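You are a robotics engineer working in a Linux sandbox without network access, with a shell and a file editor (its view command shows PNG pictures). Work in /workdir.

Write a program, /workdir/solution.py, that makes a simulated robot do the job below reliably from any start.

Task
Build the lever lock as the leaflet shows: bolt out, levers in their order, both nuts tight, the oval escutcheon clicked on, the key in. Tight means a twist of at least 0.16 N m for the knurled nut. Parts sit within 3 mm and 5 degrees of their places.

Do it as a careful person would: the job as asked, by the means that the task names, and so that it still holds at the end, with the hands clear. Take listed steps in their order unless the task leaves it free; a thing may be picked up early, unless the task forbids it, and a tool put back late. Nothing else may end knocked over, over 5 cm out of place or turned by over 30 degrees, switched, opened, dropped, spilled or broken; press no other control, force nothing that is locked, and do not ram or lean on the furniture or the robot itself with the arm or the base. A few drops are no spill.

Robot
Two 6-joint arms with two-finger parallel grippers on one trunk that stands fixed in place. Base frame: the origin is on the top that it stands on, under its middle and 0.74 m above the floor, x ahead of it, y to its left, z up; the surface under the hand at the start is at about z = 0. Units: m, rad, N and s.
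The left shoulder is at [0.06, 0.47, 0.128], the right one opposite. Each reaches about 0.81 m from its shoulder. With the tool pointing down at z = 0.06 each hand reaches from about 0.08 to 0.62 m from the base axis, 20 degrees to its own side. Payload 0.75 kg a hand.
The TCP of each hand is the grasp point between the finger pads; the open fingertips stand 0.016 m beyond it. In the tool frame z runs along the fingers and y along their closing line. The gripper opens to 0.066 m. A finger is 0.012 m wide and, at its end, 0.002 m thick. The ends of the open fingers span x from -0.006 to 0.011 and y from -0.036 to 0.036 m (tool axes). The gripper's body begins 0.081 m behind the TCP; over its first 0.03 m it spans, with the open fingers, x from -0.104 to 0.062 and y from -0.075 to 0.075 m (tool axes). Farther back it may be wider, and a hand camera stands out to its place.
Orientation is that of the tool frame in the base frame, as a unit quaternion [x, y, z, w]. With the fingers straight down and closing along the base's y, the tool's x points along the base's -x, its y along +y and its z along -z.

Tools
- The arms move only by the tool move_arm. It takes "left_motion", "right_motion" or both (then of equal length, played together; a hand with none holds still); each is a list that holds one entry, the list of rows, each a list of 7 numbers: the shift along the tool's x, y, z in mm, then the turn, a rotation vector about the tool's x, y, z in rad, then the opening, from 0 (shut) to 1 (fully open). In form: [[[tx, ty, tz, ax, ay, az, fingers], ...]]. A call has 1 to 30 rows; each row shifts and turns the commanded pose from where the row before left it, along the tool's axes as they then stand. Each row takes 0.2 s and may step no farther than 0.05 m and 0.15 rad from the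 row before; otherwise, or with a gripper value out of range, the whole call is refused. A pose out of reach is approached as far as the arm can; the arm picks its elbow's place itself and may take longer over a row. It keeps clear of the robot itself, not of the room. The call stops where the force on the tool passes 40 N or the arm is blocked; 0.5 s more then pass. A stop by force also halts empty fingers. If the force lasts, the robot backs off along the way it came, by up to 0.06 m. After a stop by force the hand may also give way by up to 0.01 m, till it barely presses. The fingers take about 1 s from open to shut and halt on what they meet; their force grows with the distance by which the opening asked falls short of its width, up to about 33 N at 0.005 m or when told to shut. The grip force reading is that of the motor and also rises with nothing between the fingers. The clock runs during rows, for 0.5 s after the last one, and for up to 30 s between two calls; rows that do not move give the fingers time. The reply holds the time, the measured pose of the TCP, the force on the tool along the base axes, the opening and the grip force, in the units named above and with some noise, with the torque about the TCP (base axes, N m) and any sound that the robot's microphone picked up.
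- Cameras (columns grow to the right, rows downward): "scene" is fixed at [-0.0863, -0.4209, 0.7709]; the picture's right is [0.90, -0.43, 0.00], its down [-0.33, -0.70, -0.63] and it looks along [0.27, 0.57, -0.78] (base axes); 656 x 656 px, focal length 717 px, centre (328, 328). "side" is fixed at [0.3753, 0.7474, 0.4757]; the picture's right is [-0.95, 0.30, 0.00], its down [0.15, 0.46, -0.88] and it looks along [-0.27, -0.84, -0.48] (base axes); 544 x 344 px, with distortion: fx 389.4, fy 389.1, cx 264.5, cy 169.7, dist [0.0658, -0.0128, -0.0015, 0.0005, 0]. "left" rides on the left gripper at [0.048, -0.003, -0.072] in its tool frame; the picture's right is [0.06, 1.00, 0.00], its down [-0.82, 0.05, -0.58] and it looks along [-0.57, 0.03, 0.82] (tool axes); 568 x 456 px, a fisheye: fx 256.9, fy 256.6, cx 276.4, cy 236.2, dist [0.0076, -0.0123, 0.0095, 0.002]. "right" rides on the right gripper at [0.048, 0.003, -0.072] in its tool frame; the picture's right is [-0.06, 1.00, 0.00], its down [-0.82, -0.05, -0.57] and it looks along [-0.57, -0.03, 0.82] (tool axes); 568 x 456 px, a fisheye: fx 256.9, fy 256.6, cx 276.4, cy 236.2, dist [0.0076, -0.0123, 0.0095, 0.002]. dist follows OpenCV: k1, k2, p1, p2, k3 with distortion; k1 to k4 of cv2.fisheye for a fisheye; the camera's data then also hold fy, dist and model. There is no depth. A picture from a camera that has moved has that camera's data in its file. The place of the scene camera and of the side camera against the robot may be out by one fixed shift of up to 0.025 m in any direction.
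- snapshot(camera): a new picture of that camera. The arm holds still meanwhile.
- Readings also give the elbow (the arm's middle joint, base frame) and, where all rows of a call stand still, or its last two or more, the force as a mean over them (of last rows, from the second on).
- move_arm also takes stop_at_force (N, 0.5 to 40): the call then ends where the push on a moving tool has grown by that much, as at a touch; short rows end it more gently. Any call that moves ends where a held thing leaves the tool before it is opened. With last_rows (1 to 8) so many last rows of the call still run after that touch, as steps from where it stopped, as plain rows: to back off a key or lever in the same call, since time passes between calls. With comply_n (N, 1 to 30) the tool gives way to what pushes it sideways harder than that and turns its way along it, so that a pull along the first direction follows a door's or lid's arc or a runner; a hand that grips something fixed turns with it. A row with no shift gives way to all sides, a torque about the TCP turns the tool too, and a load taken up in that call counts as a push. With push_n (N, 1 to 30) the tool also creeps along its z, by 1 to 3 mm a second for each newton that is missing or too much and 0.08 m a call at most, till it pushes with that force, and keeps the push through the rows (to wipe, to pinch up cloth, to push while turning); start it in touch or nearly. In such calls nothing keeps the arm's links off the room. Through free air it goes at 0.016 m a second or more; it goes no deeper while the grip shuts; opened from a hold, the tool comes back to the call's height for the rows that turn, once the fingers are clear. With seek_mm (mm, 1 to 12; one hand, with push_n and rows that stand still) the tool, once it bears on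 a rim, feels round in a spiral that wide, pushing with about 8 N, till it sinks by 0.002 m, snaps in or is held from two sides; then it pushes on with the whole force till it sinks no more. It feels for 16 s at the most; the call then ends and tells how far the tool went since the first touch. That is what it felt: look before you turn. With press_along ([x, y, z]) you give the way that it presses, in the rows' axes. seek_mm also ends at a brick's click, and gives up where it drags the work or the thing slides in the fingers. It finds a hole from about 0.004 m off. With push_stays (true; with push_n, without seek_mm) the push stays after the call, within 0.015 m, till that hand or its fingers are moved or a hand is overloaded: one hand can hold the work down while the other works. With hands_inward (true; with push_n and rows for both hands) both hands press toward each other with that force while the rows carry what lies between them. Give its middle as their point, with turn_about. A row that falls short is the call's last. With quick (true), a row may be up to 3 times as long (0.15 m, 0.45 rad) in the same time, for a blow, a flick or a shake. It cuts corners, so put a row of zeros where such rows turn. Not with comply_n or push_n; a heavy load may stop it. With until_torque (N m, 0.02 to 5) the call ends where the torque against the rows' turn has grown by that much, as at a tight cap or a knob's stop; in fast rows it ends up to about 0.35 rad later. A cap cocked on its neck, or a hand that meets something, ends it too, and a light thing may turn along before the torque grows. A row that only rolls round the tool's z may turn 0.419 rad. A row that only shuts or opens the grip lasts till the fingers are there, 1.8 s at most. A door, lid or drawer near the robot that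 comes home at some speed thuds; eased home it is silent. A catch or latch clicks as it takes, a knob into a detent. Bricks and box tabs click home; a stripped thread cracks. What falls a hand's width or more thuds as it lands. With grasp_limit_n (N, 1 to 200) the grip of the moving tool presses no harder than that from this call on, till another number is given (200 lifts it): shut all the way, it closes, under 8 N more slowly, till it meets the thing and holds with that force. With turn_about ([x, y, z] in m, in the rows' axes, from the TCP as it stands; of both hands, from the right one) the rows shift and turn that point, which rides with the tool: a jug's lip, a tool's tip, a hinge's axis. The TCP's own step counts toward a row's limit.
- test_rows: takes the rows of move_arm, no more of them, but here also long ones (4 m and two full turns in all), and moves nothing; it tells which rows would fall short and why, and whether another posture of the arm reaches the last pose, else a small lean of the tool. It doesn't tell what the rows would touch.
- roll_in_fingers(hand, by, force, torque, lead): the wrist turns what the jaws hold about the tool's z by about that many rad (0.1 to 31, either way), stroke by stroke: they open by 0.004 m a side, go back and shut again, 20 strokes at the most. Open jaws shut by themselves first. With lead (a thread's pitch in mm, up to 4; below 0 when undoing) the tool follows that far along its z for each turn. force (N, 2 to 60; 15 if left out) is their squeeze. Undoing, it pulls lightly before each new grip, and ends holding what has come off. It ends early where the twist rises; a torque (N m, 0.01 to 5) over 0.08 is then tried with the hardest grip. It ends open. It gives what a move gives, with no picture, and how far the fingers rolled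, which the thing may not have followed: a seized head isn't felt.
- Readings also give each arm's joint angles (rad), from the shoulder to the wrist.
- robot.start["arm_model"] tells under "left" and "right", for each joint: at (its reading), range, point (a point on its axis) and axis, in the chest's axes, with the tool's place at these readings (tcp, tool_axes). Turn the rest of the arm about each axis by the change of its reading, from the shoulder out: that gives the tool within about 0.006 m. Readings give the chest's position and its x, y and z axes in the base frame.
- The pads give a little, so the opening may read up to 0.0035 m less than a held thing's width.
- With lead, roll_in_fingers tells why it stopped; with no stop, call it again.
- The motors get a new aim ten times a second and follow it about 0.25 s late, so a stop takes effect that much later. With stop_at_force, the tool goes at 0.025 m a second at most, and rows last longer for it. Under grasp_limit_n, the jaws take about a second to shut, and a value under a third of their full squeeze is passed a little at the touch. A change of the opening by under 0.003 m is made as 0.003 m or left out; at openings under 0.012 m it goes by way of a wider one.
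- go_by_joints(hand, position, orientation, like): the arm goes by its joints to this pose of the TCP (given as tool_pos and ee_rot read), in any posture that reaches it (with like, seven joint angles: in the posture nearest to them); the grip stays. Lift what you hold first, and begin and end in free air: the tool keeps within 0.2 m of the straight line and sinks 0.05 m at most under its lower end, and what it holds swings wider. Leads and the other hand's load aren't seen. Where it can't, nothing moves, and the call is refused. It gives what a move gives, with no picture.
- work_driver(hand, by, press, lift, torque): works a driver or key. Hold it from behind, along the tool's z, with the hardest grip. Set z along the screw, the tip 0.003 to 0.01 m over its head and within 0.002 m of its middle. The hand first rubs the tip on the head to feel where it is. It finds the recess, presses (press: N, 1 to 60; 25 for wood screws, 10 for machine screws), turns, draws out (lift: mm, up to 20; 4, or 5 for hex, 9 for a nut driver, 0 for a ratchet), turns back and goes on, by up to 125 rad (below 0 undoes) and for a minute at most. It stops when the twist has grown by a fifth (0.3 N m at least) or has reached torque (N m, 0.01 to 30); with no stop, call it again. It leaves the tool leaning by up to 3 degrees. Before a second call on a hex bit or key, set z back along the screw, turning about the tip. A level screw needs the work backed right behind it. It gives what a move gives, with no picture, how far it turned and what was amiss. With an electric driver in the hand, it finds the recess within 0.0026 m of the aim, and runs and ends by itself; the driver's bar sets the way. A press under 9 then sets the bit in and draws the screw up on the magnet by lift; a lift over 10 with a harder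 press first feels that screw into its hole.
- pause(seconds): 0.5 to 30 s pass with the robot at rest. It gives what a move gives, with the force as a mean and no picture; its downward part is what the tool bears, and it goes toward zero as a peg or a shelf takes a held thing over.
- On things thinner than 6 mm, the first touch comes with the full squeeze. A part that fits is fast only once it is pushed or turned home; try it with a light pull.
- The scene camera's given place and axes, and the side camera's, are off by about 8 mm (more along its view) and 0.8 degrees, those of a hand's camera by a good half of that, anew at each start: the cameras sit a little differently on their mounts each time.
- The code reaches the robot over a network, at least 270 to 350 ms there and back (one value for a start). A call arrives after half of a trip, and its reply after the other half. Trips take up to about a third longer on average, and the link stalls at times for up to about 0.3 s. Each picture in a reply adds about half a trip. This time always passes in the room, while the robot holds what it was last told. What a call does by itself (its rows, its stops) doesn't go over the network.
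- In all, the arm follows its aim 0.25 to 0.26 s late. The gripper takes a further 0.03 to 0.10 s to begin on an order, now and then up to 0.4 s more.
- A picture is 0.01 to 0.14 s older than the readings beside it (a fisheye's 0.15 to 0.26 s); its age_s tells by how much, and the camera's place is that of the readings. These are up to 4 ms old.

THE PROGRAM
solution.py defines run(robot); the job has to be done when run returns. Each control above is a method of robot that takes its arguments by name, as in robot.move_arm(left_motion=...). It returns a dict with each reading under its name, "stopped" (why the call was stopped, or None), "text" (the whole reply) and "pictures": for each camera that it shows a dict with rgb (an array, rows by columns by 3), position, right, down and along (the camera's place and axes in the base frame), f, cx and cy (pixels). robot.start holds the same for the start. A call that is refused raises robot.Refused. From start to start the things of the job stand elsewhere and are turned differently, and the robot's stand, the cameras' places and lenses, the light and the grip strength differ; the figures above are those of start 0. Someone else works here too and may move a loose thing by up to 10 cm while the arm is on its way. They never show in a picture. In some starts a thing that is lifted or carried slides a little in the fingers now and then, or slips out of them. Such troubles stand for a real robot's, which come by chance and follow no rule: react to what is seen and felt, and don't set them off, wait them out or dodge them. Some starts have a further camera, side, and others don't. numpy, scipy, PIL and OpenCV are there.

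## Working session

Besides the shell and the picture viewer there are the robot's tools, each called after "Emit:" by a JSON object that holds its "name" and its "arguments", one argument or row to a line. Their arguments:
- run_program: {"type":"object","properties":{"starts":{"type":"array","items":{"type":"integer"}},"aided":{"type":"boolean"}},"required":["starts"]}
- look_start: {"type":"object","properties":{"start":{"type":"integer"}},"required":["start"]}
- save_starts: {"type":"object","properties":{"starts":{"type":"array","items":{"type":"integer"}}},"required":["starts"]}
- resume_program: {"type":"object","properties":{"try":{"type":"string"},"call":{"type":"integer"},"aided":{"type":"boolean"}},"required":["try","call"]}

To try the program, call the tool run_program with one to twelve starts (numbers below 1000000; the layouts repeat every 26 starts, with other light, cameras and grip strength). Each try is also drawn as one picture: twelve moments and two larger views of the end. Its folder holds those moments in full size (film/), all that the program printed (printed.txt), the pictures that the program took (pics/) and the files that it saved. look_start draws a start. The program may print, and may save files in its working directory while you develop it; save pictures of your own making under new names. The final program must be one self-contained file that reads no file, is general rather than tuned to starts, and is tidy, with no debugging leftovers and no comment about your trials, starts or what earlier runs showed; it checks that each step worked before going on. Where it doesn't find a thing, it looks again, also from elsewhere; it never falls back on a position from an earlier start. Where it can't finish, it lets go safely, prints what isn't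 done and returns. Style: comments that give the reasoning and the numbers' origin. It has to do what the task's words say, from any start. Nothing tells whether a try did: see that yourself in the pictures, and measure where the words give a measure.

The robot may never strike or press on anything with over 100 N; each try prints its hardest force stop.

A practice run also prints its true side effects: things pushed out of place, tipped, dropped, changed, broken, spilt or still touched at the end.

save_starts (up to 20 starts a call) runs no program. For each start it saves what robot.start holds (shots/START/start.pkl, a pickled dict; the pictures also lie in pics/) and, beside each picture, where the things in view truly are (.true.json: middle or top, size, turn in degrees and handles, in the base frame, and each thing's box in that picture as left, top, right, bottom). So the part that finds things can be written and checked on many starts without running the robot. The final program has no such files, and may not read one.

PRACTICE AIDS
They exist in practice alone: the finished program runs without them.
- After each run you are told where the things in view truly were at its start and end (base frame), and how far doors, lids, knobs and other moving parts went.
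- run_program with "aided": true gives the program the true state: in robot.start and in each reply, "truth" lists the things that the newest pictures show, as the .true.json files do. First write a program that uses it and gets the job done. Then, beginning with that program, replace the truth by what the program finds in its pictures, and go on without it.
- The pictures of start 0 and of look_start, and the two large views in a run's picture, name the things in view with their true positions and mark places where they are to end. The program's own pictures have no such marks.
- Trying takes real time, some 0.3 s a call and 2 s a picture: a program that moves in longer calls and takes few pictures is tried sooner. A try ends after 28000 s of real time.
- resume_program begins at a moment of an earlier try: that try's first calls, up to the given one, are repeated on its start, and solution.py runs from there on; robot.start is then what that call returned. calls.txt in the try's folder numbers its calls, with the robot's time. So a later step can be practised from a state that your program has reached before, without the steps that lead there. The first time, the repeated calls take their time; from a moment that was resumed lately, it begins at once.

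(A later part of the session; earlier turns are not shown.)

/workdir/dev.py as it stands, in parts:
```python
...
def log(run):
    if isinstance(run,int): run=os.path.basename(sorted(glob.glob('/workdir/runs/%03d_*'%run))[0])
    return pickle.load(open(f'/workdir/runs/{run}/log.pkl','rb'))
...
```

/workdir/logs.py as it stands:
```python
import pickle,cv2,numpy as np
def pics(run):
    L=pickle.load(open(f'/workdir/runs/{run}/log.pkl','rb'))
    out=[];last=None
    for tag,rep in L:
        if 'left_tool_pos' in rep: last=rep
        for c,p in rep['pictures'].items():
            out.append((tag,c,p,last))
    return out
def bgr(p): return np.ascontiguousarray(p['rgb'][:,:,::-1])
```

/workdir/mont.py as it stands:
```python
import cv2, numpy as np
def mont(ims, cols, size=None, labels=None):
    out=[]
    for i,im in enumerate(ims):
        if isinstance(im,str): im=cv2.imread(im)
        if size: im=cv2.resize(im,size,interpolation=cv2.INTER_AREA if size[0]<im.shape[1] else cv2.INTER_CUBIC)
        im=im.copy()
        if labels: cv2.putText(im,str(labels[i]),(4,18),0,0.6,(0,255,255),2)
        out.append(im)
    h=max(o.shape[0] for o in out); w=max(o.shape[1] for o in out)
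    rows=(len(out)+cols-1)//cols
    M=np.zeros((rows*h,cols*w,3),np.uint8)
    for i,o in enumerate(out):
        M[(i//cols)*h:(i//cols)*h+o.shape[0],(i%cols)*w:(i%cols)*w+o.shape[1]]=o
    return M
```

View /workdir/start0/pics/000_scene.png

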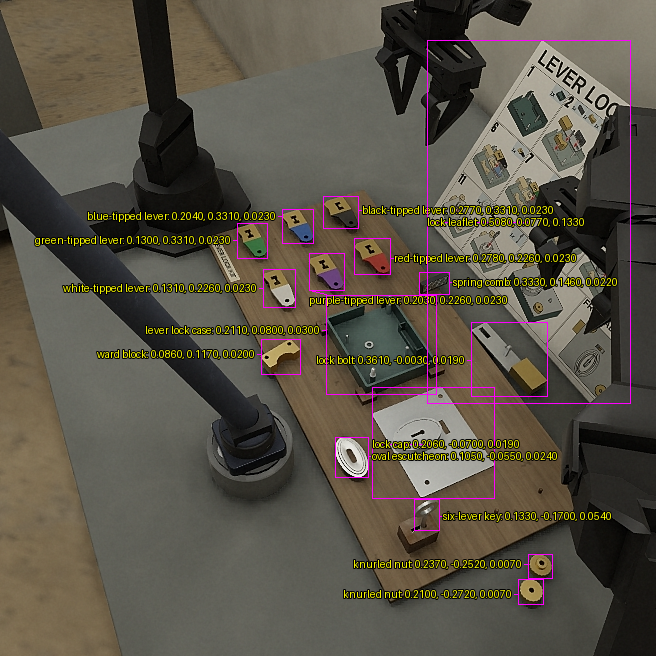

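```bash
cd /workdir && ls runs runs/012_start9 shots/0 shots/0/pics v | head -100 && cat runs/012_start9/notes.txt | head -150
```

```text
runs:
003_start4
004_start0
005_start2
006_start13
007_start0
008_start0
009_start0
009_start13
010_start0
011_start9
012_start9

runs/012_start9:
calls.txt
film
film.png
log.pkl
notes.txt
pics
printed.txt
solution.py

shots/0:
pics
start.pkl

shots/0/pics:
000_left.json
000_left.png
000_left.true.json
000_right.json
000_right.png
000_right.true.json
000_scene.json
000_scene.png
000_scene.true.json
000_side.json
000_side.png
000_side.true.json

v:
a.png
b.png
[1] move 85.0 miss [-0.8 -0.8  0.2] 0.33deg F [0.7, -0.8, -0.1] open 66.0
[2] move 278.8 miss [ 1.8 -0.1 -4.1] 0.95deg F [1.0, -1.5, -0.8] open 66.0
[3]   world 0.82 n905 jump [ 4.02 -3.38 -1.49 -1.57 -3.51  5.09]
[3] ===== spring comb
[3] take 8.769222515843376 [  -5.75    0.     29.   -180.      0.      0.  ] 60
[5] move 183.2 miss [-1.11 -1.36 -1.11] 0.39deg F [0.9, -1.8, -0.6] open 60.1
[6]   world 0.51 n660 jump [-0.46 -0.45  1.21  0.19  0.57  0.27]
[6]   spring comb 0.71 n103 d [-2.43 -2.08  0.94 -0.08  0.6  -0.56] seat [ 75.45 102.81  -2.56  -0.35   0.52  52.44] | err [ 0.3 -3.1  0.9] yaw -0.6 tilt 0.6/0
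[7] move 31.8 miss [ 0.25 -0.89  0.9 ] 0.33deg F [1.5, -1.0, 0.4] open 60.1
[8] move 1.3 miss [-1.22  0.84 -1.42] 0.26deg F [0.8, -0.6, -0.8] open 60.1
[9] move 2.1 miss [0.26 1.   0.06] 0.07deg F [0.7, -0.1, 0.8] open 60.1
[10] move 1.0 miss [-0.09 -0.33  0.17] 0.18deg F [-0.1, 0.2, -1.1] open 60.1
[11] move 10.2 miss [ 0.37 -0.88  1.09] 0.11deg F [0.4, -0.6, -0.6] open 60.1
[12] move 1.4 miss [1.65 0.05 0.89] 0.22deg F [0.7, -0.4, 0.5] open 60.1
[13] move 1.9 miss [-1.84  1.62 -1.31] 0.38deg F [0.0, 0.7, 0.7] open 60.1
[14] move 2.8 miss [-0.22 -0.4  -0.98] 0.13deg F [-1.2, 0.0, -0.3] open 60.1
[15] move 1.1 miss [-0.28  0.21 -0.67] 0.19deg F [0.3, -0.8, 0.1] open 60.1
[16] grip 0 -> 42.9 33.0
[17] move 20.5 miss [-1.04  0.14 -2.21] 0.37deg F [-0.3, 0.8, -1.5] open 42.9
[18]   world 0.59 n526 jump [ 0.17 -0.72  0.48  0.22  0.18  0.18]
[18]   spring comb 0.89 n85 d [-0.15  0.71  0.63  0.06  2.39 -0.05] seat [ 73.32 103.66  15.83  -1.01   3.04  52.47] | err [-0.6 -2.   1.3] yaw -0.5 tilt 3.1/0
[19] move 126.3 miss [2.08 0.48 1.21] 0.64deg F [-0.8, 1.0, -0.6] open 42.9
[20]   world 0.75 n481 jump [ 2.17  0.2  -0.72 -0.11  0.3  -0.21]
[20]   spring comb 0.67 n85 d [-0.1  -0.36  0.21 -0.14  1.35  0.1 ] seat [ 4.49  0.04 27.35  0.02  0.54  0.57] | err [0.3 0.  2.9] yaw 0.6 tilt 0.5/4
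[21] move 8.8 miss [ 0.46 -0.15  0.5 ] 0.20deg F [-0.1, 0.6, 0.0] open 42.9
[22] move 0.7 miss [-0.1  -0.9   0.73] 0.18deg F [1.0, -0.2, -0.4] open 42.9
[23] move 1.2 miss [-0.1  -0.02 -0.77] 0.16deg F [0.9, 0.1, 0.1] open 42.9
[24] move 0.8 miss [ 0.08 -0.32 -0.27] 0.21deg F [1.8, -1.2, 0.0] open 42.9
[25] move 0.4 miss [-0.71  0.75 -0.07] 0.27deg F [-0.6, 0.1, -1.8] open 42.9
[26]   world 0.75 n466 jump [ 0.12  0.06  0.29  0.01  0.02 -0.07]
[26]   spring comb 0.66 n84 d [ 0.07 -0.13  0.16  0.28  0.11 -0.04] seat [-0.57  0.64 19.78  0.47  0.27 -0.08] | err [ 0.2 -0.4  3.3] yaw -0.1 tilt 0.5/4
[27] move 0.6 miss [ 0.68  0.85 -1.47] 0.26deg F [1.6, -1.0, -0.6] open 42.9
[28] move 1.8 miss [ 0.5  -0.53  0.28] 0.36deg F [1.0, -1.4, -0.3] open 42.9
[29] move 0.8 miss [0.26 0.11 0.38] 0.23deg F [0.2, -0.5, -1.6] open 42.9
[30] move 0.5 miss [0.38 0.12 0.78] 0.20deg F [-1.1, 0.2, -0.8] open 42.9
[31] move 0.9 miss [-1.02 -0.68  0.06] 0.34deg F [0.8, -1.5, -0.6] open 42.9
[32]   world 0.73 n478 jump [-0.36  0.07 -0.02  0.01 -0.07 -0.06]
[32]   spring comb 0.72 n85 d [ 0.16  0.05  0.43  0.   -2.16 -0.2 ] seat [-1.34 -0.78 20.46 -0.23 -1.91  0.03] | err [0.1 0.3 3. ] yaw 0.0 tilt 1.9/4
[33] move 2.4 miss [-1.21  1.19  0.09] 0.36deg F [-1.6, 2.6, -0.5] open 42.9
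[34] move 1.7 miss [ 0.43 -0.52 -0.48] 0.21deg F [0.4, 0.0, -1.4] open 42.9
[35] move 0.8 miss [-0.18 -0.02 -1.69] 0.17deg F [1.2, -1.9, -0.3] open 42.9
[36] move 1.7 miss [-0.4   0.82 -0.18] 0.25deg F [0.1, -0.8, -1.0] open 42.9
[37] move 0.9 miss [0.07 0.39 0.12] 0.16deg F [1.2, -1.2, -1.5] open 42.9
[38]   world 0.74 n465 jump [ 0.39 -0.03  0.03 -0.04  0.07  0.03]
[38]   spring comb 0.76 n82 d [-0.04 -0.18  0.05 -0.45  0.3   0.18] seat [ 0.41  0.22 20.15 -0.51  0.3   0.29] | err [ 0.2 -0.7  3.7] yaw 0.3 tilt 0.6/2
[39] move 6.2 miss [-0.16  0.84  0.64] 0.16deg F [-0.5, 1.1, -1.6] open 42.9
[40]   world 0.72 n451 jump [-0.21  0.13  0.04 -0.02 -0.03 -0.02]
[40]   spring comb 0.78 n84 d [-0.98  0.3  -0.01  0.33  2.89 -0.18] seat [-1.31  0.94 14.58  0.22  2.82 -0.24] | err [-0.1 -0.1  3.1] yaw -0.2 tilt 2.8/2
[41] move 6.1 miss [-0.67  0.73 -0.01] 0.14deg F [-0.4, 0.3, -1.5] open 42.9
[42]   world 0.72 n444 jump [ 0.29 -0.21 -0.18  0.03  0.03 -0.01]
[42]   spring comb 0.80 n83 d [ 1.57 -0.55  0.49 -0.33 -4.38  0.33] seat [ 1.19  0.36  9.5  -0.35 -4.42  0.21] | err [ 0.2 -0.6  4. ] yaw 0.2 tilt 4.4/5
[43] grip 47 -> 46.9 0.1
[44] move 35.0 miss [-0.77  0.37 -0.39] 0.22deg F [1.2, -1.4, 0.9] open 46.9
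[45]   world 0.77 n561 jump [ 0.15  0.35 -0.01 -0.06  0.09  0.01]
[45]   spring comb 0.67 n102 d [ 0.41 -0.36  0.28 -0.12  0.15  0.26] seat [ 0.41 -0.36  0.28 -0.12  0.15  0.26] | err [ 0.2 -0.3  0.8] yaw -0.7 tilt 0.2/0
[45] ===== ward block
[45] take 7.595396518189858 [  7.15  -0.    23.     0.   180.     0.  ] 64
[46] move 244.5 miss [ 1.36 -0.78  2.45] 1.25deg F [0.6, -1.2, 0.1] open 63.7
[47]   world 0.41 n124 jump [-1.4   2.65 -1.   -0.31 -0.07 -0.19]
[47]   ward block 0.89 n160 d [-3.   -1.4   0.67 -0.22 -0.56 -0.14] seat [-91.98 158.26  -3.33   0.88  -0.36 178.86] | err [3.1 1.3 0.7] yaw -0.1 tilt 0.6/0
[48] move 38.2 miss [-1.18  1.63 -0.11] 0.25deg F [-0.2, 1.1, -0.7] open 63.7
[49] move 2.0 miss [ 0.55 -0.66 -1.09] 0.22deg F [0.5, -0.3, -1.2] open 63.7
[50] move 1.4 miss [ 0.46 -0.51  0.82] 0.39deg F [1.2, -1.3, -0.3] open 63.7
[51] move 1.1 miss [-0.42  0.64 -0.06] 0.44deg F [0.9, 0.2, -0.8] open 63.7
[52] move 10.0 miss [-1.3  -0.64  0.41] 0.24deg F [0.3, -0.7, -1.9] open 63.7
[53] move 1.5 miss [ 0.14 -0.44 -0.28] 0.21deg F [0.1, -1.4, -0.6] open 63.7
[54] move 0.5 miss [0.81 0.02 1.18] 0.40deg F [-1.0, 0.7, -0.4] open 63.7
[55] move 1.4 miss [ 0.09 -0.06 -0.57] 0.20deg F [-0.5, -1.1, -0.6] open 63.7
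[56] move 0.6 miss [ 0.59 -0.17  0.87] 0.37deg F [0.2, -0.8, 1.2] open 63.7
[57] grip 0 -> 47.2 32.6
[58] move 19.1 miss [-1.92  0.29 -1.15] 0.38deg F [0.2, -0.9, -1.9] open 47.2
[59]   world 0.47 n84 jump [-0.2   0.18 -0.37 -0.   -0.02 -0.07]
[59]   ward block 0.80 n137 d [-0.24  0.11 -0.01 -0.63  0.26 -0.14] seat [-94.79 158.42  14.96   0.94  -1.98 178.36] | err [3.3 1.4 1. ] yaw -0.6 tilt 1.4/1
[61] move 191.8 miss [ 0.6   1.93 -3.72] 0.98deg F [-0.2, 0.5, -2.0] open 47.2
[62]   world 0.69 n552 jump [ 0.47 -0.45  0.71  0.02  0.45 -0.02]
[62]   ward block 0.87 n137 d [-0.14  0.18  0.15  1.17  0.2   0.48] seat [-0.27  1.95 18.79  1.99  0.83  0.97] | err [-0.2 -0.2  0.7] yaw -0.0 tilt 2.2/2
[63] move 1.4 miss [-0.8   0.35 -3.74] 0.74deg F [0.2, -0.5, -1.2] open 47.2
[64] move 3.8 miss [ 0.35 -0.01 -0.88] 0.14deg F [1.4, -1.9, -0.8] open 47.2
[65] move 0.9 miss [-0.11  0.2  -0.07] 0.15deg F [1.9, -1.5, -2.2] open 47.2
[66]   world 0.72 n541 jump [-0.01  0.06 -0.2   0.05  0.14  0.04]
[66]   ward block 0.87 n137 d [ 0.    0.04 -0.01  0.26  0.02  0.1 ] seat [-0.15  0.35 18.14  0.34  0.13 -0.02] | err [-0.1 -0.7  1.1] yaw -0.0 tilt 0.4/0
[67] move 6.1 miss [-0.21  0.12  1.52] 0.06deg F [-0.8, 1.0, -1.0] open 47.2
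[68]   world 0.72 n538 jump [-0.08  0.2   0.07 -0.    0.07  0.03]
[68]   ward block 0.87 n137 d [-0.06 -0.    0.1   0.15  0.07  0.05] seat [-0.2   0.33 13.55  0.15  0.1  -0.02] | err [-0.2 -0.7  1.5] yaw -0.0 tilt 0.2/0
[69] move 7.6 miss [-0.21 -0.03  2.14] 0.23deg F [-0.6, 0.6, -0.6] open 47.2
[70]   world 0.72 n534 jump [-0.06  0.14 -0.24  0.01  0.03  0.03]
[70]   ward block 0.89 n137 d [-0.01  0.04 -0.01 -0.05 -0.03 -0.03] seat [-0.15  0.06  8.37 -0.28 -0.05 -0.05] | err [-0.2  0.1  1.4] yaw -0.0 tilt 0.3/1
[71] move 8.4 miss [-0.75  0.36  1.59] 0.21deg F [-0.5, 1.2, -2.6] open 47.2
[72]   world 0.70 n532 jump [-0.03 -0.06  0.    0.03  0.04 -0.01]
[72]   ward block 0.85 n135 d [-0.31  0.1   0.42  0.5   0.41  0.29] seat [-0.98  0.32  2.    0.33  0.29  0.29] | err [-0.9 -0.7  2. ] yaw 0.3 tilt 0.4/1
[73] grip 51 -> 51.2 0.1
[74] move 35.0 miss [ 1.16 -0.14 -0.38] 0.22deg F [0.5, -1.4, -1.4] open 51.2
[75]   world 0.74 n606 jump [-0.13 -0.08 -0.09  0.04  0.   -0.04]
[75]   ward block 0.93 n160 d [-0.48  0.11  0.45 -0.03 -0.09  0.07] seat [-0.48  0.11  0.45 -0.03 -0.09  0.07] | err [-0.5  0.1  1.5] yaw 0.1 tilt 0.1/0
[75] ===== bolt
[75] take 8.409730136336549 [   0.    108.15   24.   -127.28  127.28    0.  ] 42
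[76] move 147.2 miss [-0.57 -1.03  1.53] 0.35deg F [-1.0, 1.1, -1.1] open 42.2
[77]   world 0.59 n284 jump [-1.95 -2.92  0.72  0.22 -0.16 -0.02]
[77]   bolt 0.85 n172 d [ 0.49 -0.68  2.82 -0.95 -0.07  0.03] seat [  72.49 -150.33   -1.18   -0.95   -0.07    0.03] | err [ 0.4 -0.5  2. ] yaw 0.0 tilt 1.0/0
[78] move 34.8 miss [-0.49 -1.7   2.04] 0.35deg F [1.3, -0.4, -0.6] open 42.2
[79] move 2.7 miss [-0.06  0.48 -2.93] 0.28deg F [0.7, -2.3, 0.3] open 42.2
[80] move 3.0 miss [ 0.07  1.6  -1.27] 0.27deg F [0.5, -1.2, -0.5] open 42.2
[81] move 2.0 miss [-0.49 -0.92  0.65] 0.31deg F [-0.8, 0.0, -0.2] open 42.2
[82] move 1.2 miss [-0.95  0.    0.04] 0.33deg F [-0.5, -1.7, -0.6] open 42.2
[83] move 10.1 miss [-0.64  0.   -0.1 ] 0.16deg F [-0.5, 0.4, -0.5] open 42.2
[84] move 0.6 miss [ 0.93 -1.05  1.43] 0.26deg F [0.6, 0.0, -0.2] open 42.2
[85] move 2.0 miss [-1.44  1.96 -1.01] 0.62deg F [-2.8, 1.8, -0.1] open 42.2
[86] move 2.6 miss [ 0.67 -1.27  0.22] 0.42deg F [0.1, 0.6, 0.7] open 42.2
[87] move 1.5 miss [-0.25  1.3   0.04] 0.40deg F [-1.0, 2.2, -0.6] open 42.2
[88] grip 0 -> 25.4 33.3
[89] move 19.9 miss [ 0.07  1.   -7.61] 0.67deg F [2.7, -4.1, -1.6] open 25.4
[90]   world 0.53 n120 jump [-1.31  0.04  0.6  -0.13 -0.2  -0.09]
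[90]   bolt 0.77 n142 d [-0.18 -0.36  0.45  0.06  0.45  0.03] seat [  72.57 -149.28    9.99   -0.41    0.84    0.26] | err [0.5 1.5 1.6] yaw 0.3 tilt 0.9/0
[91] move 168.2 miss [0.9  0.98 1.99] 0.57deg F [0.4, -2.1, -3.1] open 25.4
[92]   world 0.80 n363 jump [ 1.03  1.69 -0.6   0.05  0.16  0.15]
[92]   bolt 0.69 n142 d [ 0.   -0.11  0.68 -0.12  0.21  0.02] seat [-1.06 -0.43 42.6  -0.82 -0.04 -0.17] | err [ 0.1 -0.6  2.9] yaw -0.2 tilt 0.8/1
[93] move 8.1 miss [-0.17 -0.37  2.39] 0.59deg F [0.9, -0.5, -2.2] open 25.4
[94] move 2.4 miss [-1.73  0.55  0.52] 0.35deg F [-0.9, 1.0, -3.1] open 25.4
[95] move 1.9 miss [-0.2   0.53  0.1 ] 0.25deg F [0.7, -1.0, -1.7] open 25.4
[96] move 0.6 miss [-0.04 -0.4  -1.31] 0.13deg F [0.6, 0.2, -2.6] open 25.4
[97] move 1.4 miss [ 0.56 -0.22 -0.29] 0.33deg F [0.3, -0.5, -2.2] open 25.4
[98]   world 0.81 n356 jump [-0.51  0.28 -0.02  0.05 -0.01  0.02]
[98]   bolt 0.71 n141 d [ 0.06 -0.18  0.46 -0.19 -0.01  0.06] seat [ 0.94  0.1  33.29 -0.24 -0.13  0.35] | err [-0.4 -0.2  4.1] yaw 0.4 tilt 0.3/1
[99] move 0.3 miss [0.06 0.32 0.32] 0.12deg F [-0.3, -0.2, -1.1] open 25.4
[100] move 0.5 miss [0.28 0.63 0.52] 0.05deg F [-0.1, -0.3, -2.4] open 25.4
[101] move 0.9 miss [0.59 0.3  0.34] 0.12deg F [0.2, -0.2, -1.3] open 25.4
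[102] move 0.7 miss [-0.42 -0.59  0.23] 0.12deg F [-0.1, -0.9, -2.7] open 25.4
[103] move 0.8 miss [-0.32 -0.59  0.33] 0.11deg F [0.2, 0.4, -1.9] open 25.4
[104]   world 0.81 n360 jump [ 0.32 -0.2  -0.11  0.1   0.1  -0.05]
[104]   bolt 0.73 n142 d [-0.08  0.06 -0.33  0.1   0.03 -0.06] seat [-0.28 -0.87 33.23  0.03 -0.06 -0.12] | err [-0.2 -0.2  3.3] yaw -0.1 tilt 0.1/1
[105] move 0.9 miss [ 0.22  0.03 -0.33] 0.13deg F [0.2, -0.3, -1.7] open 25.4
[106] move 0.4 miss [ 1.8  -0.56  0.43] 0.41deg F [0.4, -1.8, -1.8] open 25.4
[107] move 1.9 miss [-1.12  0.77 -0.73] 0.15deg F [0.2, 0.7, -1.6] open 25.4
[108] move 1.5 miss [-1.29  0.81 -0.14] 0.35deg F [0.0, 0.7, -2.0] open 25.4
[109] move 1.5 miss [-0.01 -1.07  0.27] 0.17deg F [0.6, 0.6, -1.6] open 25.4
[110]   world 0.81 n362 jump [-0.02  0.07  0.13  0.04  0.03 -0.02]
[110]   bolt 0.72 n143 d [ 0.01  0.05 -0.26  0.23  0.06  0.02] seat [ 0.03 -1.08 33.24  0.04 -0.03  0.05] | err [-0.  -0.4  3.3] yaw 0.0 tilt 0.1/1
[111] move 6.4 miss [ 0.57 -0.89  0.9 ] 0.34deg F [0.9, -0.2, -1.3] open 25.4
[112]   world 0.82 n359 jump [-0.03  0.16  0.05  0.03  0.01  0.04]
[112]   bolt 0.73 n142 d [ 0.01 -0.01  0.07 -0.08 -0.03  0.  ] seat [ 0.3  -1.   28.57 -0.42 -0.16 -0.09] | err [ 0.3 -0.3  3.2] yaw -0.1 tilt 0.4/1
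[113] move 7.6 miss [-1.13 -1.51  0.73] 0.23deg F [-0.5, -0.1, -1.9] open 25.4
[114]   world 0.81 n375 jump [ 0.03 -0.27  0.09  0.06  0.04 -0.04]
[114]   bolt 0.73 n143 d [ 0.01  0.04 -0.18  0.12 -0.07 -0.01] seat [-0.36 -1.54 20.96  0.   -0.11  0.25] | err [0.4 0.1 3. ] yaw 0.2 tilt 0.1/1
[115] move 7.7 miss [-0.5   0.58  0.54] 0.24deg F [0.1, 0.8, -2.6] open 25.4
[116]   world 0.81 n367 jump [ 0.23 -0.03 -0.12  0.03  0.07  0.02]
[116]   bolt 0.73 n143 d [ 0.05 -0.01 -0.02  0.04  0.02  0.04] seat [-0.31  0.22 14.71 -0.25 -0.05  0.09] | err [-0.4 -0.1  3.5] yaw 0.1 tilt 0.3/1
[117] move 7.5 miss [-0.55 -0.1   0.39] 0.39deg F [-1.4, 0.0, -1.9] open 25.4
[118]   world 0.81 n373 jump [-0.02  0.01  0.21  0.02 -0.    0.05]
[118]   bolt 0.68 n142 d [-0.04 -0.14  0.55 -0.31  0.18  0.01] seat [-0.26 -0.34  8.1  -0.64  0.12  0.17] | err [-0.4 -0.6  3.5] yaw 0.2 tilt 0.6/1
[119] move 6.9 miss [ 0.26 -0.76  2.35] 0.63deg F [0.0, -0.2, -2.5] open 25.4
```

```bash
cd /workdir && cat > t.py <<'EOF'
from dev import *
L=log(12)
np.set_printoptions(precision=1, suppress=True, linewidth=200)
for i,e in enumerate(L[:125]):
    if 'goal' in e and e['hand']=='left':
        d=(e['goal']-e['q0'])*1000; m=(e['q1']-e['goal'])*1000
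        print(i+1,'T' if e['touching'] else ' ','d',d,'over',m,'sl',e['slack0']*1000,'band',e['band']*1000)
EOF
python3 t.py; cat runs/012_start9/calls.txt | head -30; python3 - <<'EOF'
import pickle
L=pickle.load(open('/workdir/runs/012_start9/log.pkl','rb'))
print(L[8]['rep']['text']); print(L[8]['args'])
EOF
```

```text
2   d [ 672.7  295.1   91.9    1.4 -406.2  673. ] over [  1.6  12.7  -3.1 -10.6   2.9   4. ] sl [0. 0. 0. 0. 0. 0.] band [5.8 8.7 6.7 2.2 2.3 5.7]
5   d [ -407.2    86.    261.6    75.   -353.8 -2541.7] over [ 1.4  3.  -0.2  6.6 -0.2 -3.3] sl [-0.6 -5.1  1.2  2.5 -1.1 -1.6] band [6.  8.4 6.7 1.9 2.3 5.4]
7   d [  -7.6   49.7   44.9   15.7 -102.   -18.2] over [-0.9 -0.8 -2.2  5.1  0.3 -0.8] sl [-0.5 -1.2  0.1 -2.2  0.1  1.3] band [5.9 8.5 6.9 1.6 2.3 5.3]
8   d [ 0.9  0.8  2.2 -5.1 -0.3  0.8] over [ 1.   0.2  5.2 -1.6 -1.8 -0.8] sl [ 0.4  0.3  0.9 -1.9 -0.1  0.3] band [5.8 8.5 6.6 1.4 2.3 5.3]
9   d [-1.  -0.2 -5.2  1.6  1.8  0.8] over [-2.1 -1.1  1.4 -0.6  0.1 -2.8] sl [-0.4 -0.1 -2.1  0.6  2.1 -0. ] band [5.6 8.5 6.8 1.5 2.3 5.3]
10   d [ 2.1  1.1 -1.4  0.6 -0.1  2.8] over [ 1.  -1.6  1.8 -0.5 -3.3  1.2] sl [ 0.9  1.2 -0.6  0.2 -0.1  2. ] band [5.5 8.6 7.  1.5 2.3 5.2]
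11   d [ -1.   18.3  11.2   0.6 -26.4  -1.6] over [ 0.6  0.7 -5.3  1.2  5.   1.6] sl [-0.4  0.6 -0.7 -0.   2.3 -0.5] band [5.5 8.6 7.3 1.4 2.6 5.2]
12   d [-0.6 -0.7  5.3 -1.2 -5.  -1.5] over [-3.4  0.1 -3.6  1.6  0.2 -5.4] sl [-0.2 -0.3  2.1 -0.5 -2.   0. ] band [5.2 8.6 7.6 1.5 2.6 5.2]
13   d [ 3.4 -0.1  3.6 -1.6 -0.2  5.5] over [-0.7 -1.   6.7  1.   0.8 -2.5] sl [ 1.4 -0.   1.5 -0.6 -0.1  5.2] band [5.3 8.6 7.3 1.6 2.6 5.4]
14   d [ 0.7  1.  -6.7 -1.  -0.8  2.5] over [ 1.3  2.4  0.2 -0.5 -1.7 -0.4] sl [ 0.3  1.1 -2.7 -0.4 -0.6  1. ] band [5.2 8.3 7.3 1.6 2.4 5.5]
15   d [-1.3 -2.4 -0.2  0.5  1.7  0.4] over [ 0.8  1.3  0.6 -1.7  0.  -0.5] sl [-0.5 -0.9 -0.1  0.2  0.7  0.2] band [5.3 8.5 7.3 1.6 2.4 5.5]
17   d [ -1.4 -33.5 -27.4   3.3  58.4   1.2] over [0.6 4.4 1.7 1.8 0.1 0.8] sl [-0.3 -0.5 -0.5  1.3 -0.   0. ] band [5.3 8.8 7.5 1.4 2.4 5.5]
19   d [ 328.6   36.   -86.2  -54.7   20.4 -564.3] over [  0.1   0.3  -4.5 -11.5   4.1   9.3] sl [-0.2 -1.8 -0.7 -0.7 -0.  -2. ] band [5.3 8.7 7.8 1.1 2.7 5.2]
21   d [ 13.2  -0.1  28.1 -10.2 -32.7   9.7] over [ 0.9  0.9 -3.1 -3.7  3.1  2.3] sl [-0.  -0.1  1.8  1.4 -1.6 -3.7] band [5.2 8.7 8.1 1.  3.  5. ]
22   d [-0.9 -0.9  3.1  3.7 -3.1 -2.3] over [ 0.8 -0.1 -2.6  1.2  0.8  2.3] sl [-0.3 -0.8  1.2  1.1 -1.2 -0.9] band [5.3 8.7 8.3 1.  3.1 5.2]
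23   d [-0.8  0.1  2.6 -1.2 -0.8 -2.3] over [-0.3  0.   2.8  1.2 -4.6 -2.7] sl [-0.3  0.   1.  -0.5 -0.3 -0.9] band [5.3 8.7 8.  1.1 2.8 4.9]
24   d [ 0.3 -0.  -2.8 -1.2  4.6  2.7] over [-0.3 -0.4  1.6  1.2 -4.2 -2.7] sl [ 0.1 -0.1 -1.1 -0.5  1.8  1.1] band [5.3 8.7 8.2 1.2 3.1 5.2]
25   d [ 0.3  0.4 -1.6 -1.2  4.2  2.7] over [ 0.  -0.5  0.9  1.3  3.7 -2.7] sl [ 0.1  0.4 -0.6 -0.5  1.7  1.1] band [5.3 8.8 8.3 1.4 2.8 5.5]
27   d [ -0.5  -3.8   5.5  -0.2 -10.9   1.7] over [-2.4  3.7 -0.3 -0.2  1.1 -1.7] sl [-0.   0.2 -0.4 -0.5 -1.5  1.1] band [5.1 9.1 8.3 1.4 2.9 5.5]
28   d [ 2.4 -3.7  0.3  0.2 -1.1  1.7] over [ 1.2 -1.2  1.1 -3.9 -4.8  1.3] sl [ 0.9 -1.5  0.1  0.4 -0.4  0. ] band [5.  9.  8.3 1.4 2.6 5.5]
29   d [-1.2  1.2 -1.1  3.9  4.8 -1.3] over [ 1.  -1.   0.4 -4.  -0.4  1.3] sl [-0.5  0.5 -1.4  1.4  1.9 -3. ] band [5.1 9.1 8.4 1.7 2.6 5.5]
30   d [-1.   1.  -0.4  4.   0.4 -1.3] over [ 0.7 -1.  -1.2 -3.7  1.9  3.3] sl [-0.4  0.4 -0.1  1.4  0.1  0. ] band [5.1 9.2 8.2 2.  2.6 5.5]
31   d [-0.7  1.   1.2  3.7 -1.9 -3.3] over [ 0.7 -1.   1.1  5.3 -1.9  1.3] sl [-0.3  0.4  0.5  1.5 -2.3 -2. ] band [5.2 9.3 8.1 1.7 2.5 5.6]
33   d [-18.2  14.  -21.9  30.7  27.7 -33.4] over [ 2.8 -2.1  3.  -4.4  4.2  4.4] sl [-0.3  0.4 -0.4 -2.   0.8 -0.5] band [5.5 9.5 8.4 2.  2.2 5.9]
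34   d [-2.8  2.1 -2.9  4.4 -4.2 -4.4] over [-1.3  4.4 -5.   2.5  3.6 -2.6] sl [-1.1  0.9 -1.2  1.7 -1.7 -1.8] band [5.4 9.2 8.1 1.7 2.5 5.6]
35   d [ 1.3 -4.4  5.  -2.5 -3.6  2.6] over [-0.8  3.   1.5  2.7 -3.2 -2.6] sl [ 0.5 -1.8  2.  -1.  -1.4  1. ] band [5.4 9.5 8.  2.  2.2 5.9]
36   d [ 0.8 -3.  -1.5 -2.7  3.2  2.6] over [-0.9 -0.4  1.1  1.6  2.7  0.4] sl [ 0.3 -1.2 -0.6 -1.1  1.3  1. ] band [5.5 9.4 8.1 2.2 1.9 5.8]
37   d [ 0.9  0.4 -1.1 -1.6 -2.7 -0.4] over [-1.3 -0.8  0.7  1.5  0.5  0.4] sl [ 0.4  0.1 -0.5 -0.7 -1.1 -0.2] band [5.7 9.5 8.1 2.3 1.9 5.8]
39 T d [  6.1  12.    4.7 -10.9 -11.8   6.3] over [-0.5 -4.6  4.9 -0.7 -2.7 -1.3] sl [ 0.5  0.3 -0.3 -0.6 -0.2  0. ] band [5.7 9.5 8.1 2.3 1.9 5.8]
41 T d [ 20.3  -4.3  32.  -49.2 -54.3  51. ] over [ 0.2 -3.3  5.2  0.4 -2.8 -2. ] sl [ 0.5  4.6 -4.9  0.7  2.7  1.3] band [5.7 9.5 8.1 2.3 1.9 5.8]
44   d [ -0.2 -49.9 -54.1   4.6 103.5 -10.2] over [ 0.  -3.   5.8  2.4 -5.1  1.2] sl [-0.2  3.3 -5.2 -0.4  2.8  2. ] band [5.7 9.2 8.4 2.1 2.2 6. ]
46   d [ 223.9 -707.   798.6   80.4  -41.2  174.2] over [  6.  -15.3   1.5 -12.4  -4.9  14.8] sl [ 0.1  1.2 -2.3 -1.   1.9 -0.5] band [5.4 8.9 8.3 2.4 1.9 5.7]
48   d [ -41.8  104.3   72.    18.5 -146.4  -59.7] over [ 1.6 -4.   3.6  1.4  4.5  1.7] sl [-2.4  6.1 -0.6  2.1  2.  -5.9] band [5.5 9.2 8.  2.2 2.2 5.8]
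49   d [-1.6  4.  -3.6 -1.4 -4.5 -1.7] over [-1.6  7.8 -1.5  0.1 -4.4  1.7] sl [-0.7  1.6 -1.4 -0.6 -1.8 -0.7] band [5.4 8.9 7.8 2.2 1.9 5.8]
50   d [ 1.6 -7.8  1.5 -0.1  4.4 -1.7] over [-2.5 -4.9  0.3  1.3 -1.9 -1.3] sl [ 0.6 -3.1  0.6 -0.   1.7 -0. ] band [5.6 8.6 7.8 2.2 2.1 5.8]
51   d [ 2.5  4.9 -0.3 -1.3  1.9  1.3] over [ 3.4  0.   0.3 -2.9  3.2 -1.3] sl [ 1.   2.  -0.1 -1.2  0.8  3. ] band [5.3 8.6 7.8 2.  1.8 5.8]
52   d [ -3.5  30.2  18.3   3.2 -52.2   0.7] over [ 4.1  0.2 -1.9  4.3  3.  -0.7] sl [-1.3 -0.  -0.1  1.1 -1.3  0. ] band [5.6 8.6 8.  1.7 2.1 5.8]
53   d [-4.1 -0.2  1.9 -4.3 -3.   0.8] over [-3.2  1.1  0.3  4.1 -3.4 -5.8] sl [-1.7 -0.1  0.8 -1.7 -1.2 -0. ] band [5.3 8.6 8.  2.  1.8 5.8]
54   d [ 3.2 -1.1 -0.3 -4.1  3.4  5.8] over [-3.3 -7.3  0.8 -1.   0.5 -5.8] sl [ 1.3 -0.9 -0.1 -1.6  1.4  5. ] band [5.6 8.3 8.  1.9 1.8 6.1]
55   d [ 3.3  7.3 -0.8  1.  -0.5  5.7] over [-2.   3.2 -0.1  2.1 -1.7 -0.7] sl [ 1.3  2.9 -0.5  0.4 -0.2  2.3] band [5.8 8.  8.  1.6 1.8 6.2]
56   d [ 2.  -3.2  0.1 -2.1  1.7  0.8] over [-3.  -5.9  1.   0.4 -1.1 -0.8] sl [ 0.8 -1.3  0.  -0.8  1.8  0.3] band [6.1 7.7 8.  1.7 1.9 6.2]
58   d [  2.9 -51.9 -39.4   0.7  97.8   1.8] over [ 8.1  1.4  3.6  1.3 -2.5  1.2] sl [ 1.2  2.4 -1.1 -0.2  0.4  0. ] band [5.8 7.8 8.3 1.6 2.1 6.2]
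61   d [-114.3  580.2 -676.5  -18.4   99.  3067.9] over [-1.9 10.4 -0.5 -4.   4.8  8.1] sl [-3.2 -0.6 -1.4 -0.5  1.  -3. ] band [5.6 7.5 8.3 1.3 2.4 5.9]
63   d [  0.2 -17.3  27.3   3.2 -47.6 -18.1] over [ 0.5 11.6 -2.3  2.1  3.3 -1.9] sl [ 0.7 -4.2  0.2  1.6 -1.9 -3.2] band [5.6 7.8 8.6 1.  2.7 5.7]
64   d [ -0.5 -11.6   2.2  -2.1  -3.3   1.9] over [-0.6  1.9  0.7 -0.4 -2.8 -2.9] sl [-0.7 -4.6  0.9 -0.9 -1.3  0.8] band [5.6 8.  8.5 1.  2.5 5.7]
65   d [ 0.6 -1.9 -0.7  0.4  2.8  2.9] over [ 0.8  0.4 -0.4 -1.6  1.7  0.1] sl [ 0.3 -0.7 -0.3  0.2  1.1  1. ] band [5.5 8.1 8.5 1.  2.3 5.7]
67 T d [ -0.4   7.7  12.8   1.  -26.7  -0.5] over [ 0.7 -3.4 -1.  -0.8  4.1  0.5] sl [-0.3 -0.2  0.2  1.  -0.7 -0. ] band [5.5 8.1 8.5 1.  2.3 5.7]
69 T d [  0.1  12.6  11.5  -0.2 -27.1   0.5] over [-0.  -6.2  0.6  1.2  1.7 -0.5] sl [-0.7  3.4  1.   0.8 -4.1  0. ] band [5.5 8.1 8.5 1.  2.3 5.7]
71 T d [  0.6  18.6   6.   -1.7 -19.8   2.3] over [ 2.  -6.7  3.5 -1.5 -0.3  2.7] sl [-0.   6.2 -0.6 -1.1 -1.7  0. ] band [5.5 8.1 8.5 1.  2.3 5.7]
74   d [ -0.3 -58.8 -51.5   0.7 110.7  -0.5] over [-1.   1.1 -0.1 -3.4 -3.3 -0.5] sl [-2.   6.7 -3.5  1.5  0.3 -2.7] band [5.4 8.2 8.4 1.3 2.6 5.7]
76   d [-141.2  430.3 -692.2    4.8  278.7 1430.4] over [ 0.4  2.3 -9.1  4.3  9.  -4.4] sl [ 0.4 -0.5  0.   1.   1.3  1. ] band [5.4 8.  8.1 1.  2.3 6. ]
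78   d [   0.3   22.1   81.8    9.7 -120.3    1.6] over [ 3.4  0.5 -8.  -1.7  5.9 -1.6] sl [-0.2 -0.9  3.7 -1.3 -2.6  1.7] band [5.1 7.9 8.4 1.2 2.6 6. ]
79   d [-3.4 -0.5  8.   1.7 -5.9  1.6] over [ -2.1   0.8   8.9   4.4 -11.4  -1.6] sl [-1.4 -0.2  3.2  0.7 -2.3 -0. ] band [4.9 8.  8.1 1.  2.3 6. ]
80   d [ 2.1 -0.8 -8.9 -4.4 11.4  1.6] over [-1.4  0.2  4.1 -1.3  0.2 -1.6] sl [ 0.9 -0.3 -3.6 -1.2  2.6  0. ] band [5.1 8.  8.4 1.  2.3 6. ]
81   d [ 1.4 -0.2 -4.1  1.3 -0.2  1.6] over [ 2.6 -0.1 -2.2 -2.1  0.8 -1.6] sl [ 0.6 -0.1 -1.7  0.5 -0.1  0. ] band [4.8 8.  8.2 1.2 2.3 6. ]
82   d [-2.6  0.1  2.2  2.1 -0.8  1.6] over [ 2.3 -0.1 -0.1 -2.2  2.9 -1.6] sl [-1.   0.2  0.9  0.8 -0.6 -0. ] band [5.  8.  8.2 1.4 2.6 6. ]
83   d [ -2.5  12.   14.2   2.3 -28.9   1.2] over [ 0.1 -0.1  0.5  2.4  1.1 -1.2] sl [-0.9  0.   0.   0.9 -1.2 -0. ] band [5.  8.  8.2 1.2 2.7 6. ]
84   d [-0.1  0.1 -0.5 -2.4 -1.1  1.2] over [-0.4  0.  -5.1  0.2  0.6 -1.2] sl [-0.1  0.  -0.2 -1.  -0.5 -0. ] band [5.  8.  7.9 1.2 2.7 6. ]
85   d [ 0.4 -0.   5.1 -0.2 -0.6  1.2] over [-0.7  0.1  3.3  2.1  7.1 -3.2] sl [ 0.5 -0.1  2.  -0.1 -0.2  0. ] band [5.1 8.  7.6 1.2 3.  6. ]
86   d [ 0.7 -0.1 -3.3 -2.1 -7.1  3.2] over [-0.5  0.  -0.7  2.2 -6.1 -3.2] sl [ 0.3 -0.1 -1.3 -1.2 -2.7  2. ] band [5.2 8.  7.5 1.4 2.7 6.3]
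87   d [ 0.5 -0.   0.7 -2.2  6.1  3.2] over [-0.4 -0.2  0.2 -1.8  5.9 -3.2] sl [ 0.2  0.1  0.3 -0.9  2.4  1.3] band [5.2 8.  7.5 1.2 2.4 6.6]
89   d [  0.7 -22.7 -29.5   1.7  47.8   2. ] over [-1.3 13.9  2.1  0.1 -4.2 -1. ] sl [ 0.2  0.2 -0.1  0.7 -2.4  1.3] band [5.3 8.3 7.7 1.2 2.7 6.6]
91   d [ -73.6 -537.1  733.6  -17.6 -196.7  -69.7] over [-5.8 -9.3  4.5  3.8 -4.7 -8.3] sl [ 0.5 -5.5 -0.8 -0.   1.7 -1. ] band [5.  8.  7.4 1.5 2.4 6.3]
93   d [  3.2  21.    3.2 -10.  -12.8  11. ] over [-0.6 -8.8  2.5  3.3 -2.8 -6. ] sl [ 2.3  3.7 -1.8 -1.2  1.9  3.3] band [5.1 8.3 7.2 1.8 2.2 6.6]
94   d [ 0.6  8.8 -2.5 -3.3  2.8  6. ] over [ 3.9 -3.5  2.6 -2.   4.1 10. ] sl [ 0.2  3.5 -1.  -1.3  1.1  2.4] band [4.8 8.6 7.4 1.6 1.9 6.3]
95   d [ -3.9   3.5  -2.6   2.   -4.1 -10. ] over [-0.9 -1.1  1.   0.6  1.1  3. ] sl [-1.6  1.4 -1.   0.8 -1.6 -4. ] band [4.7 8.7 7.5 1.6 2.  6.6]
96   d [ 0.9  1.1 -1.  -0.6 -1.1 -3. ] over [ 0.3  3.5  0.4  1.2 -3.1 -2. ] sl [ 0.3  0.4 -0.4 -0.2 -0.5 -1.2] band [4.7 8.4 7.6 1.7 1.7 6.4]
97   d [-0.3 -3.5 -0.4 -1.2  3.1  2. ] over [-0.7  1.2 -0.5 -0.3 -2.2  5. ] sl [-0.1 -1.4 -0.2 -0.5  1.2  0.8] band [4.7 8.5 7.5 1.7 1.9 6.1]
99   d [ 1.4  2.4 -3.8 -1.1  6.  -4.2] over [-1.3 -2.1  1.5  1.2 -1.  -2.8] sl [ 1.  -0.5  0.2  0.1  0.9 -2. ] band [4.8 8.7 7.7 1.8 2.  5.8]
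100   d [ 1.3  2.1 -1.5 -1.2  1.   2.8] over [-2.2 -2.1  0.7  0.7  0.8 -2.8] sl [ 0.5  0.8 -0.6 -0.5  0.4  1.1] band [5.  9.  7.8 1.9 1.9 6.1]
101   d [ 2.2  2.1 -0.7 -0.7 -0.8  2.8] over [-1.4  0.3 -1.7 -0.9  2.3 -2.8] sl [ 0.9  0.8 -0.3 -0.3 -0.3  1.1] band [5.2 8.9 7.6 1.8 2.1 6.4]
102   d [ 1.4 -0.3  1.7  0.9 -2.3  2.8] over [ 2.1  0.7 -1.8 -0.1  2.1  0.2] sl [ 0.6 -0.1  0.7  0.4 -0.9  1.1] band [5.  9.  7.8 1.8 2.3 6.4]
103   d [-2.1 -0.7  1.8  0.1 -2.1 -0.2] over [ 1.9  0.5 -1.9 -0.2  2.1  0.2] sl [-0.8 -0.3  0.7  0.  -0.8 -0.1] band [5.2 9.  8.  1.8 2.6 6.4]
105   d [-2.4 -1.3  2.8  1.3 -1.4 -0.9] over [-0.9  0.6  0.5  0.6 -1.7  0.9] sl [-0.8 -0.2  0.8  0.1 -0.8  0. ] band [5.1 9.1 7.9 1.7 2.4 6.4]
106   d [ 0.9 -0.6 -0.5 -0.6  1.7 -0.9] over [-1.   0.3 -1.9 -4.  -4.6  0.9] sl [ 0.3 -0.2 -0.2 -0.2  0.7  0. ] band [5.2 9.1 7.7 1.7 2.7 6.4]
107   d [ 1.  -0.3  1.9  4.   4.6 -0.9] over [ 1.1 -1.   4.2  0.  -0.5  0.9] sl [ 0.4 -0.1  0.8  1.7  1.8 -0. ] band [5.1 9.1 7.4 1.7 2.7 6.4]
108   d [-1.1  1.  -4.2 -0.   0.5 -0.9] over [ 1.4 -0.5  1.2  0.2  5.3  2.9] sl [-0.4  1.3 -1.7 -0.   0.2  0. ] band [5.2 9.2 7.5 1.7 2.7 6.4]
109   d [-1.4  0.5 -1.2 -0.2 -5.3 -2.9] over [ 1.4  0.3 -1.5  1.2 -1.6  0.9] sl [-0.5  0.2 -0.5 -0.1 -2.7 -2. ] band [5.3 9.1 7.4 1.7 2.6 6.5]
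111 T d [ -2.7   8.3  13.5   1.  -22.2  -3.8] over [-1.  -1.7 -1.3  2.7 -2.5 -3.2] sl [-0.6 -0.1  0.6 -1.   0.6 -0.4] band [5.3 9.1 7.4 1.7 2.6 6.5]
113 T d [  0.9  14.9   9.4  -3.1 -17.1   4.3] over [ 4.7 -0.5 -2.3  1.4  2.   7.7] sl [ 1.   1.7  1.3 -2.7  2.5  3.2] band [5.3 9.1 7.4 1.7 2.6 6.5]
115 T d [ -5.7  12.5  12.6   1.6 -24.3 -10.7] over [-1.2 -5.1  4.9  2.5 -3.2 -1.3] sl [-4.7  0.5  2.3 -1.4 -2.  -7.7] band [5.3 9.1 7.4 1.7 2.6 6.5]
117 T d [  0.7  18.    5.3  -2.6 -19.8   0.9] over [-0.4 -4.3  4.4  3.8 -5.1  1.1] sl [ 1.2  5.1 -4.9 -2.5  3.2  1.3] band [5.3 9.1 7.4 1.7 2.6 6.5]
119 T d [  3.7  18.4   2.5 -10.8 -13.8   7.2] over [-1.9 -7.9  1.4  5.8 -3.1 -2.2] sl [ 0.4  4.3 -4.4 -3.8  5.1 -2. ] band [5.3 9.1 7.4 1.7 2.6 6.5]
122   d [  0.2 -64.8 -51.6   1.  115.1  -1.9] over [-0.5 -3.   2.2  5.8  1.3  1.9] sl [ 1.9  7.9 -1.4 -5.8  3.1  2.2] band [5.3 8.8 7.6 1.4 2.4 6.5]
124   d [-339.7  -99.3  107.7    7.9    2.9 -351.7] over [ -2.6  -0.5  -2.9  11.6  -7.2 -12.3] sl [ 0.3  1.2 -0.9 -1.7 -0.5 -0. ] band [5.1 8.8 7.9 1.1 2.7 6.2]
1 2.6 s move_arm
2 7.2 s move_arm
3 7.6 s snapshot
4 17.3 s move_arm
5 20.2 s move_arm
6 20.6 s snapshot
7 23.2 s move_arm
8 25.1 s move_arm
9 27.0 s move_arm
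10 28.9 s move_arm
11 31.1 s move_arm
12 33.0 s move_arm
13 35.1 s move_arm
14 37.0 s move_arm
15 38.9 s move_arm
16 40.8 s move_arm
17 43.3 s move_arm
18 43.7 s snapshot
19 49.5 s move_arm
20 49.9 s snapshot
21 52.2 s move_arm
22 54.1 s move_arm
23 55.9 s move_arm
24 57.8 s move_arm
25 59.7 s move_arm
26 60.0 s snapshot
27 62.4 s move_arm
28 64.3 s move_arm
29 66.2 s move_arm
30 68.1 s move_arm
time_s: 27.0
left_tool_pos: [0.374, 0.2249, 0.0534]
left_ee_rot: [0.868, 0.496, -0.036, 0.015]
left_wrist_force: [0.7, -0.1, 0.8]
left_torque: [0.01, 0.03, 0.03]
left_opening: 0.0601
left_finger_force: 0.0
left_joint angles: [0.625, 0.271, 0.0, 1.819, 0.087, 1.056, -1.524]
left_elbow: [0.1718, 0.389, 0.4008]
right_tool_pos: [0.3195, -0.4303, 0.2006]
right_ee_rot: [0.002, 1.0, 0.0, 0.003]
right_wrist_force: [0.3, 0.3, -0.1]
right_torque: [0.01, 0.01, 0.0]
right_opening: 0.066
right_finger_force: 0.0
right_joint angles: [0.152, -0.316, 0.0, 1.991, -0.002, 1.463, 0.155]
right_elbow: [0.0241, -0.4761, 0.4321]
left joints allow a turn about the tool's z of: [1.396, -4.538]
chest position: [-0.0, 0.0, 0.1278]
chest axes: [[1.0, 0.0, 0.0], [0.0, 1.0, 0.0], [0.0, 0.0, 1.0]]
{'left_motion': [[[1.7623940833924507, 1.7934500612727788, -1.3255508623161063, -0.004672189704229683, -0.0011599953151266744, -0.005452838305840182, 0.9090909090909091], [-0.07254944780675032, 0.7369500786218737, -0.6963531861627388, -0.0016959300830528643, -0.0008828476236324692, -0.0006678445806668473, 0.9090909090909091], [-0.07303763422282827, 0.7363897922105025, -0.6968074837647436, -0.0016961134906510087, -0.0008832190492175398, -0.0006653088627426546, 0.9090909090909091], [0.0, 0.0, 0.0, 0.0, 0.0, 0.0, 0.9090909090909091], [-1.7061685470751513, -2.1234117647182984, 1.9029174169127998, 0.00467750427446686, 0.0017866176629570132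, 0.005976320374985849, 0.9090909090909091]]]}
```

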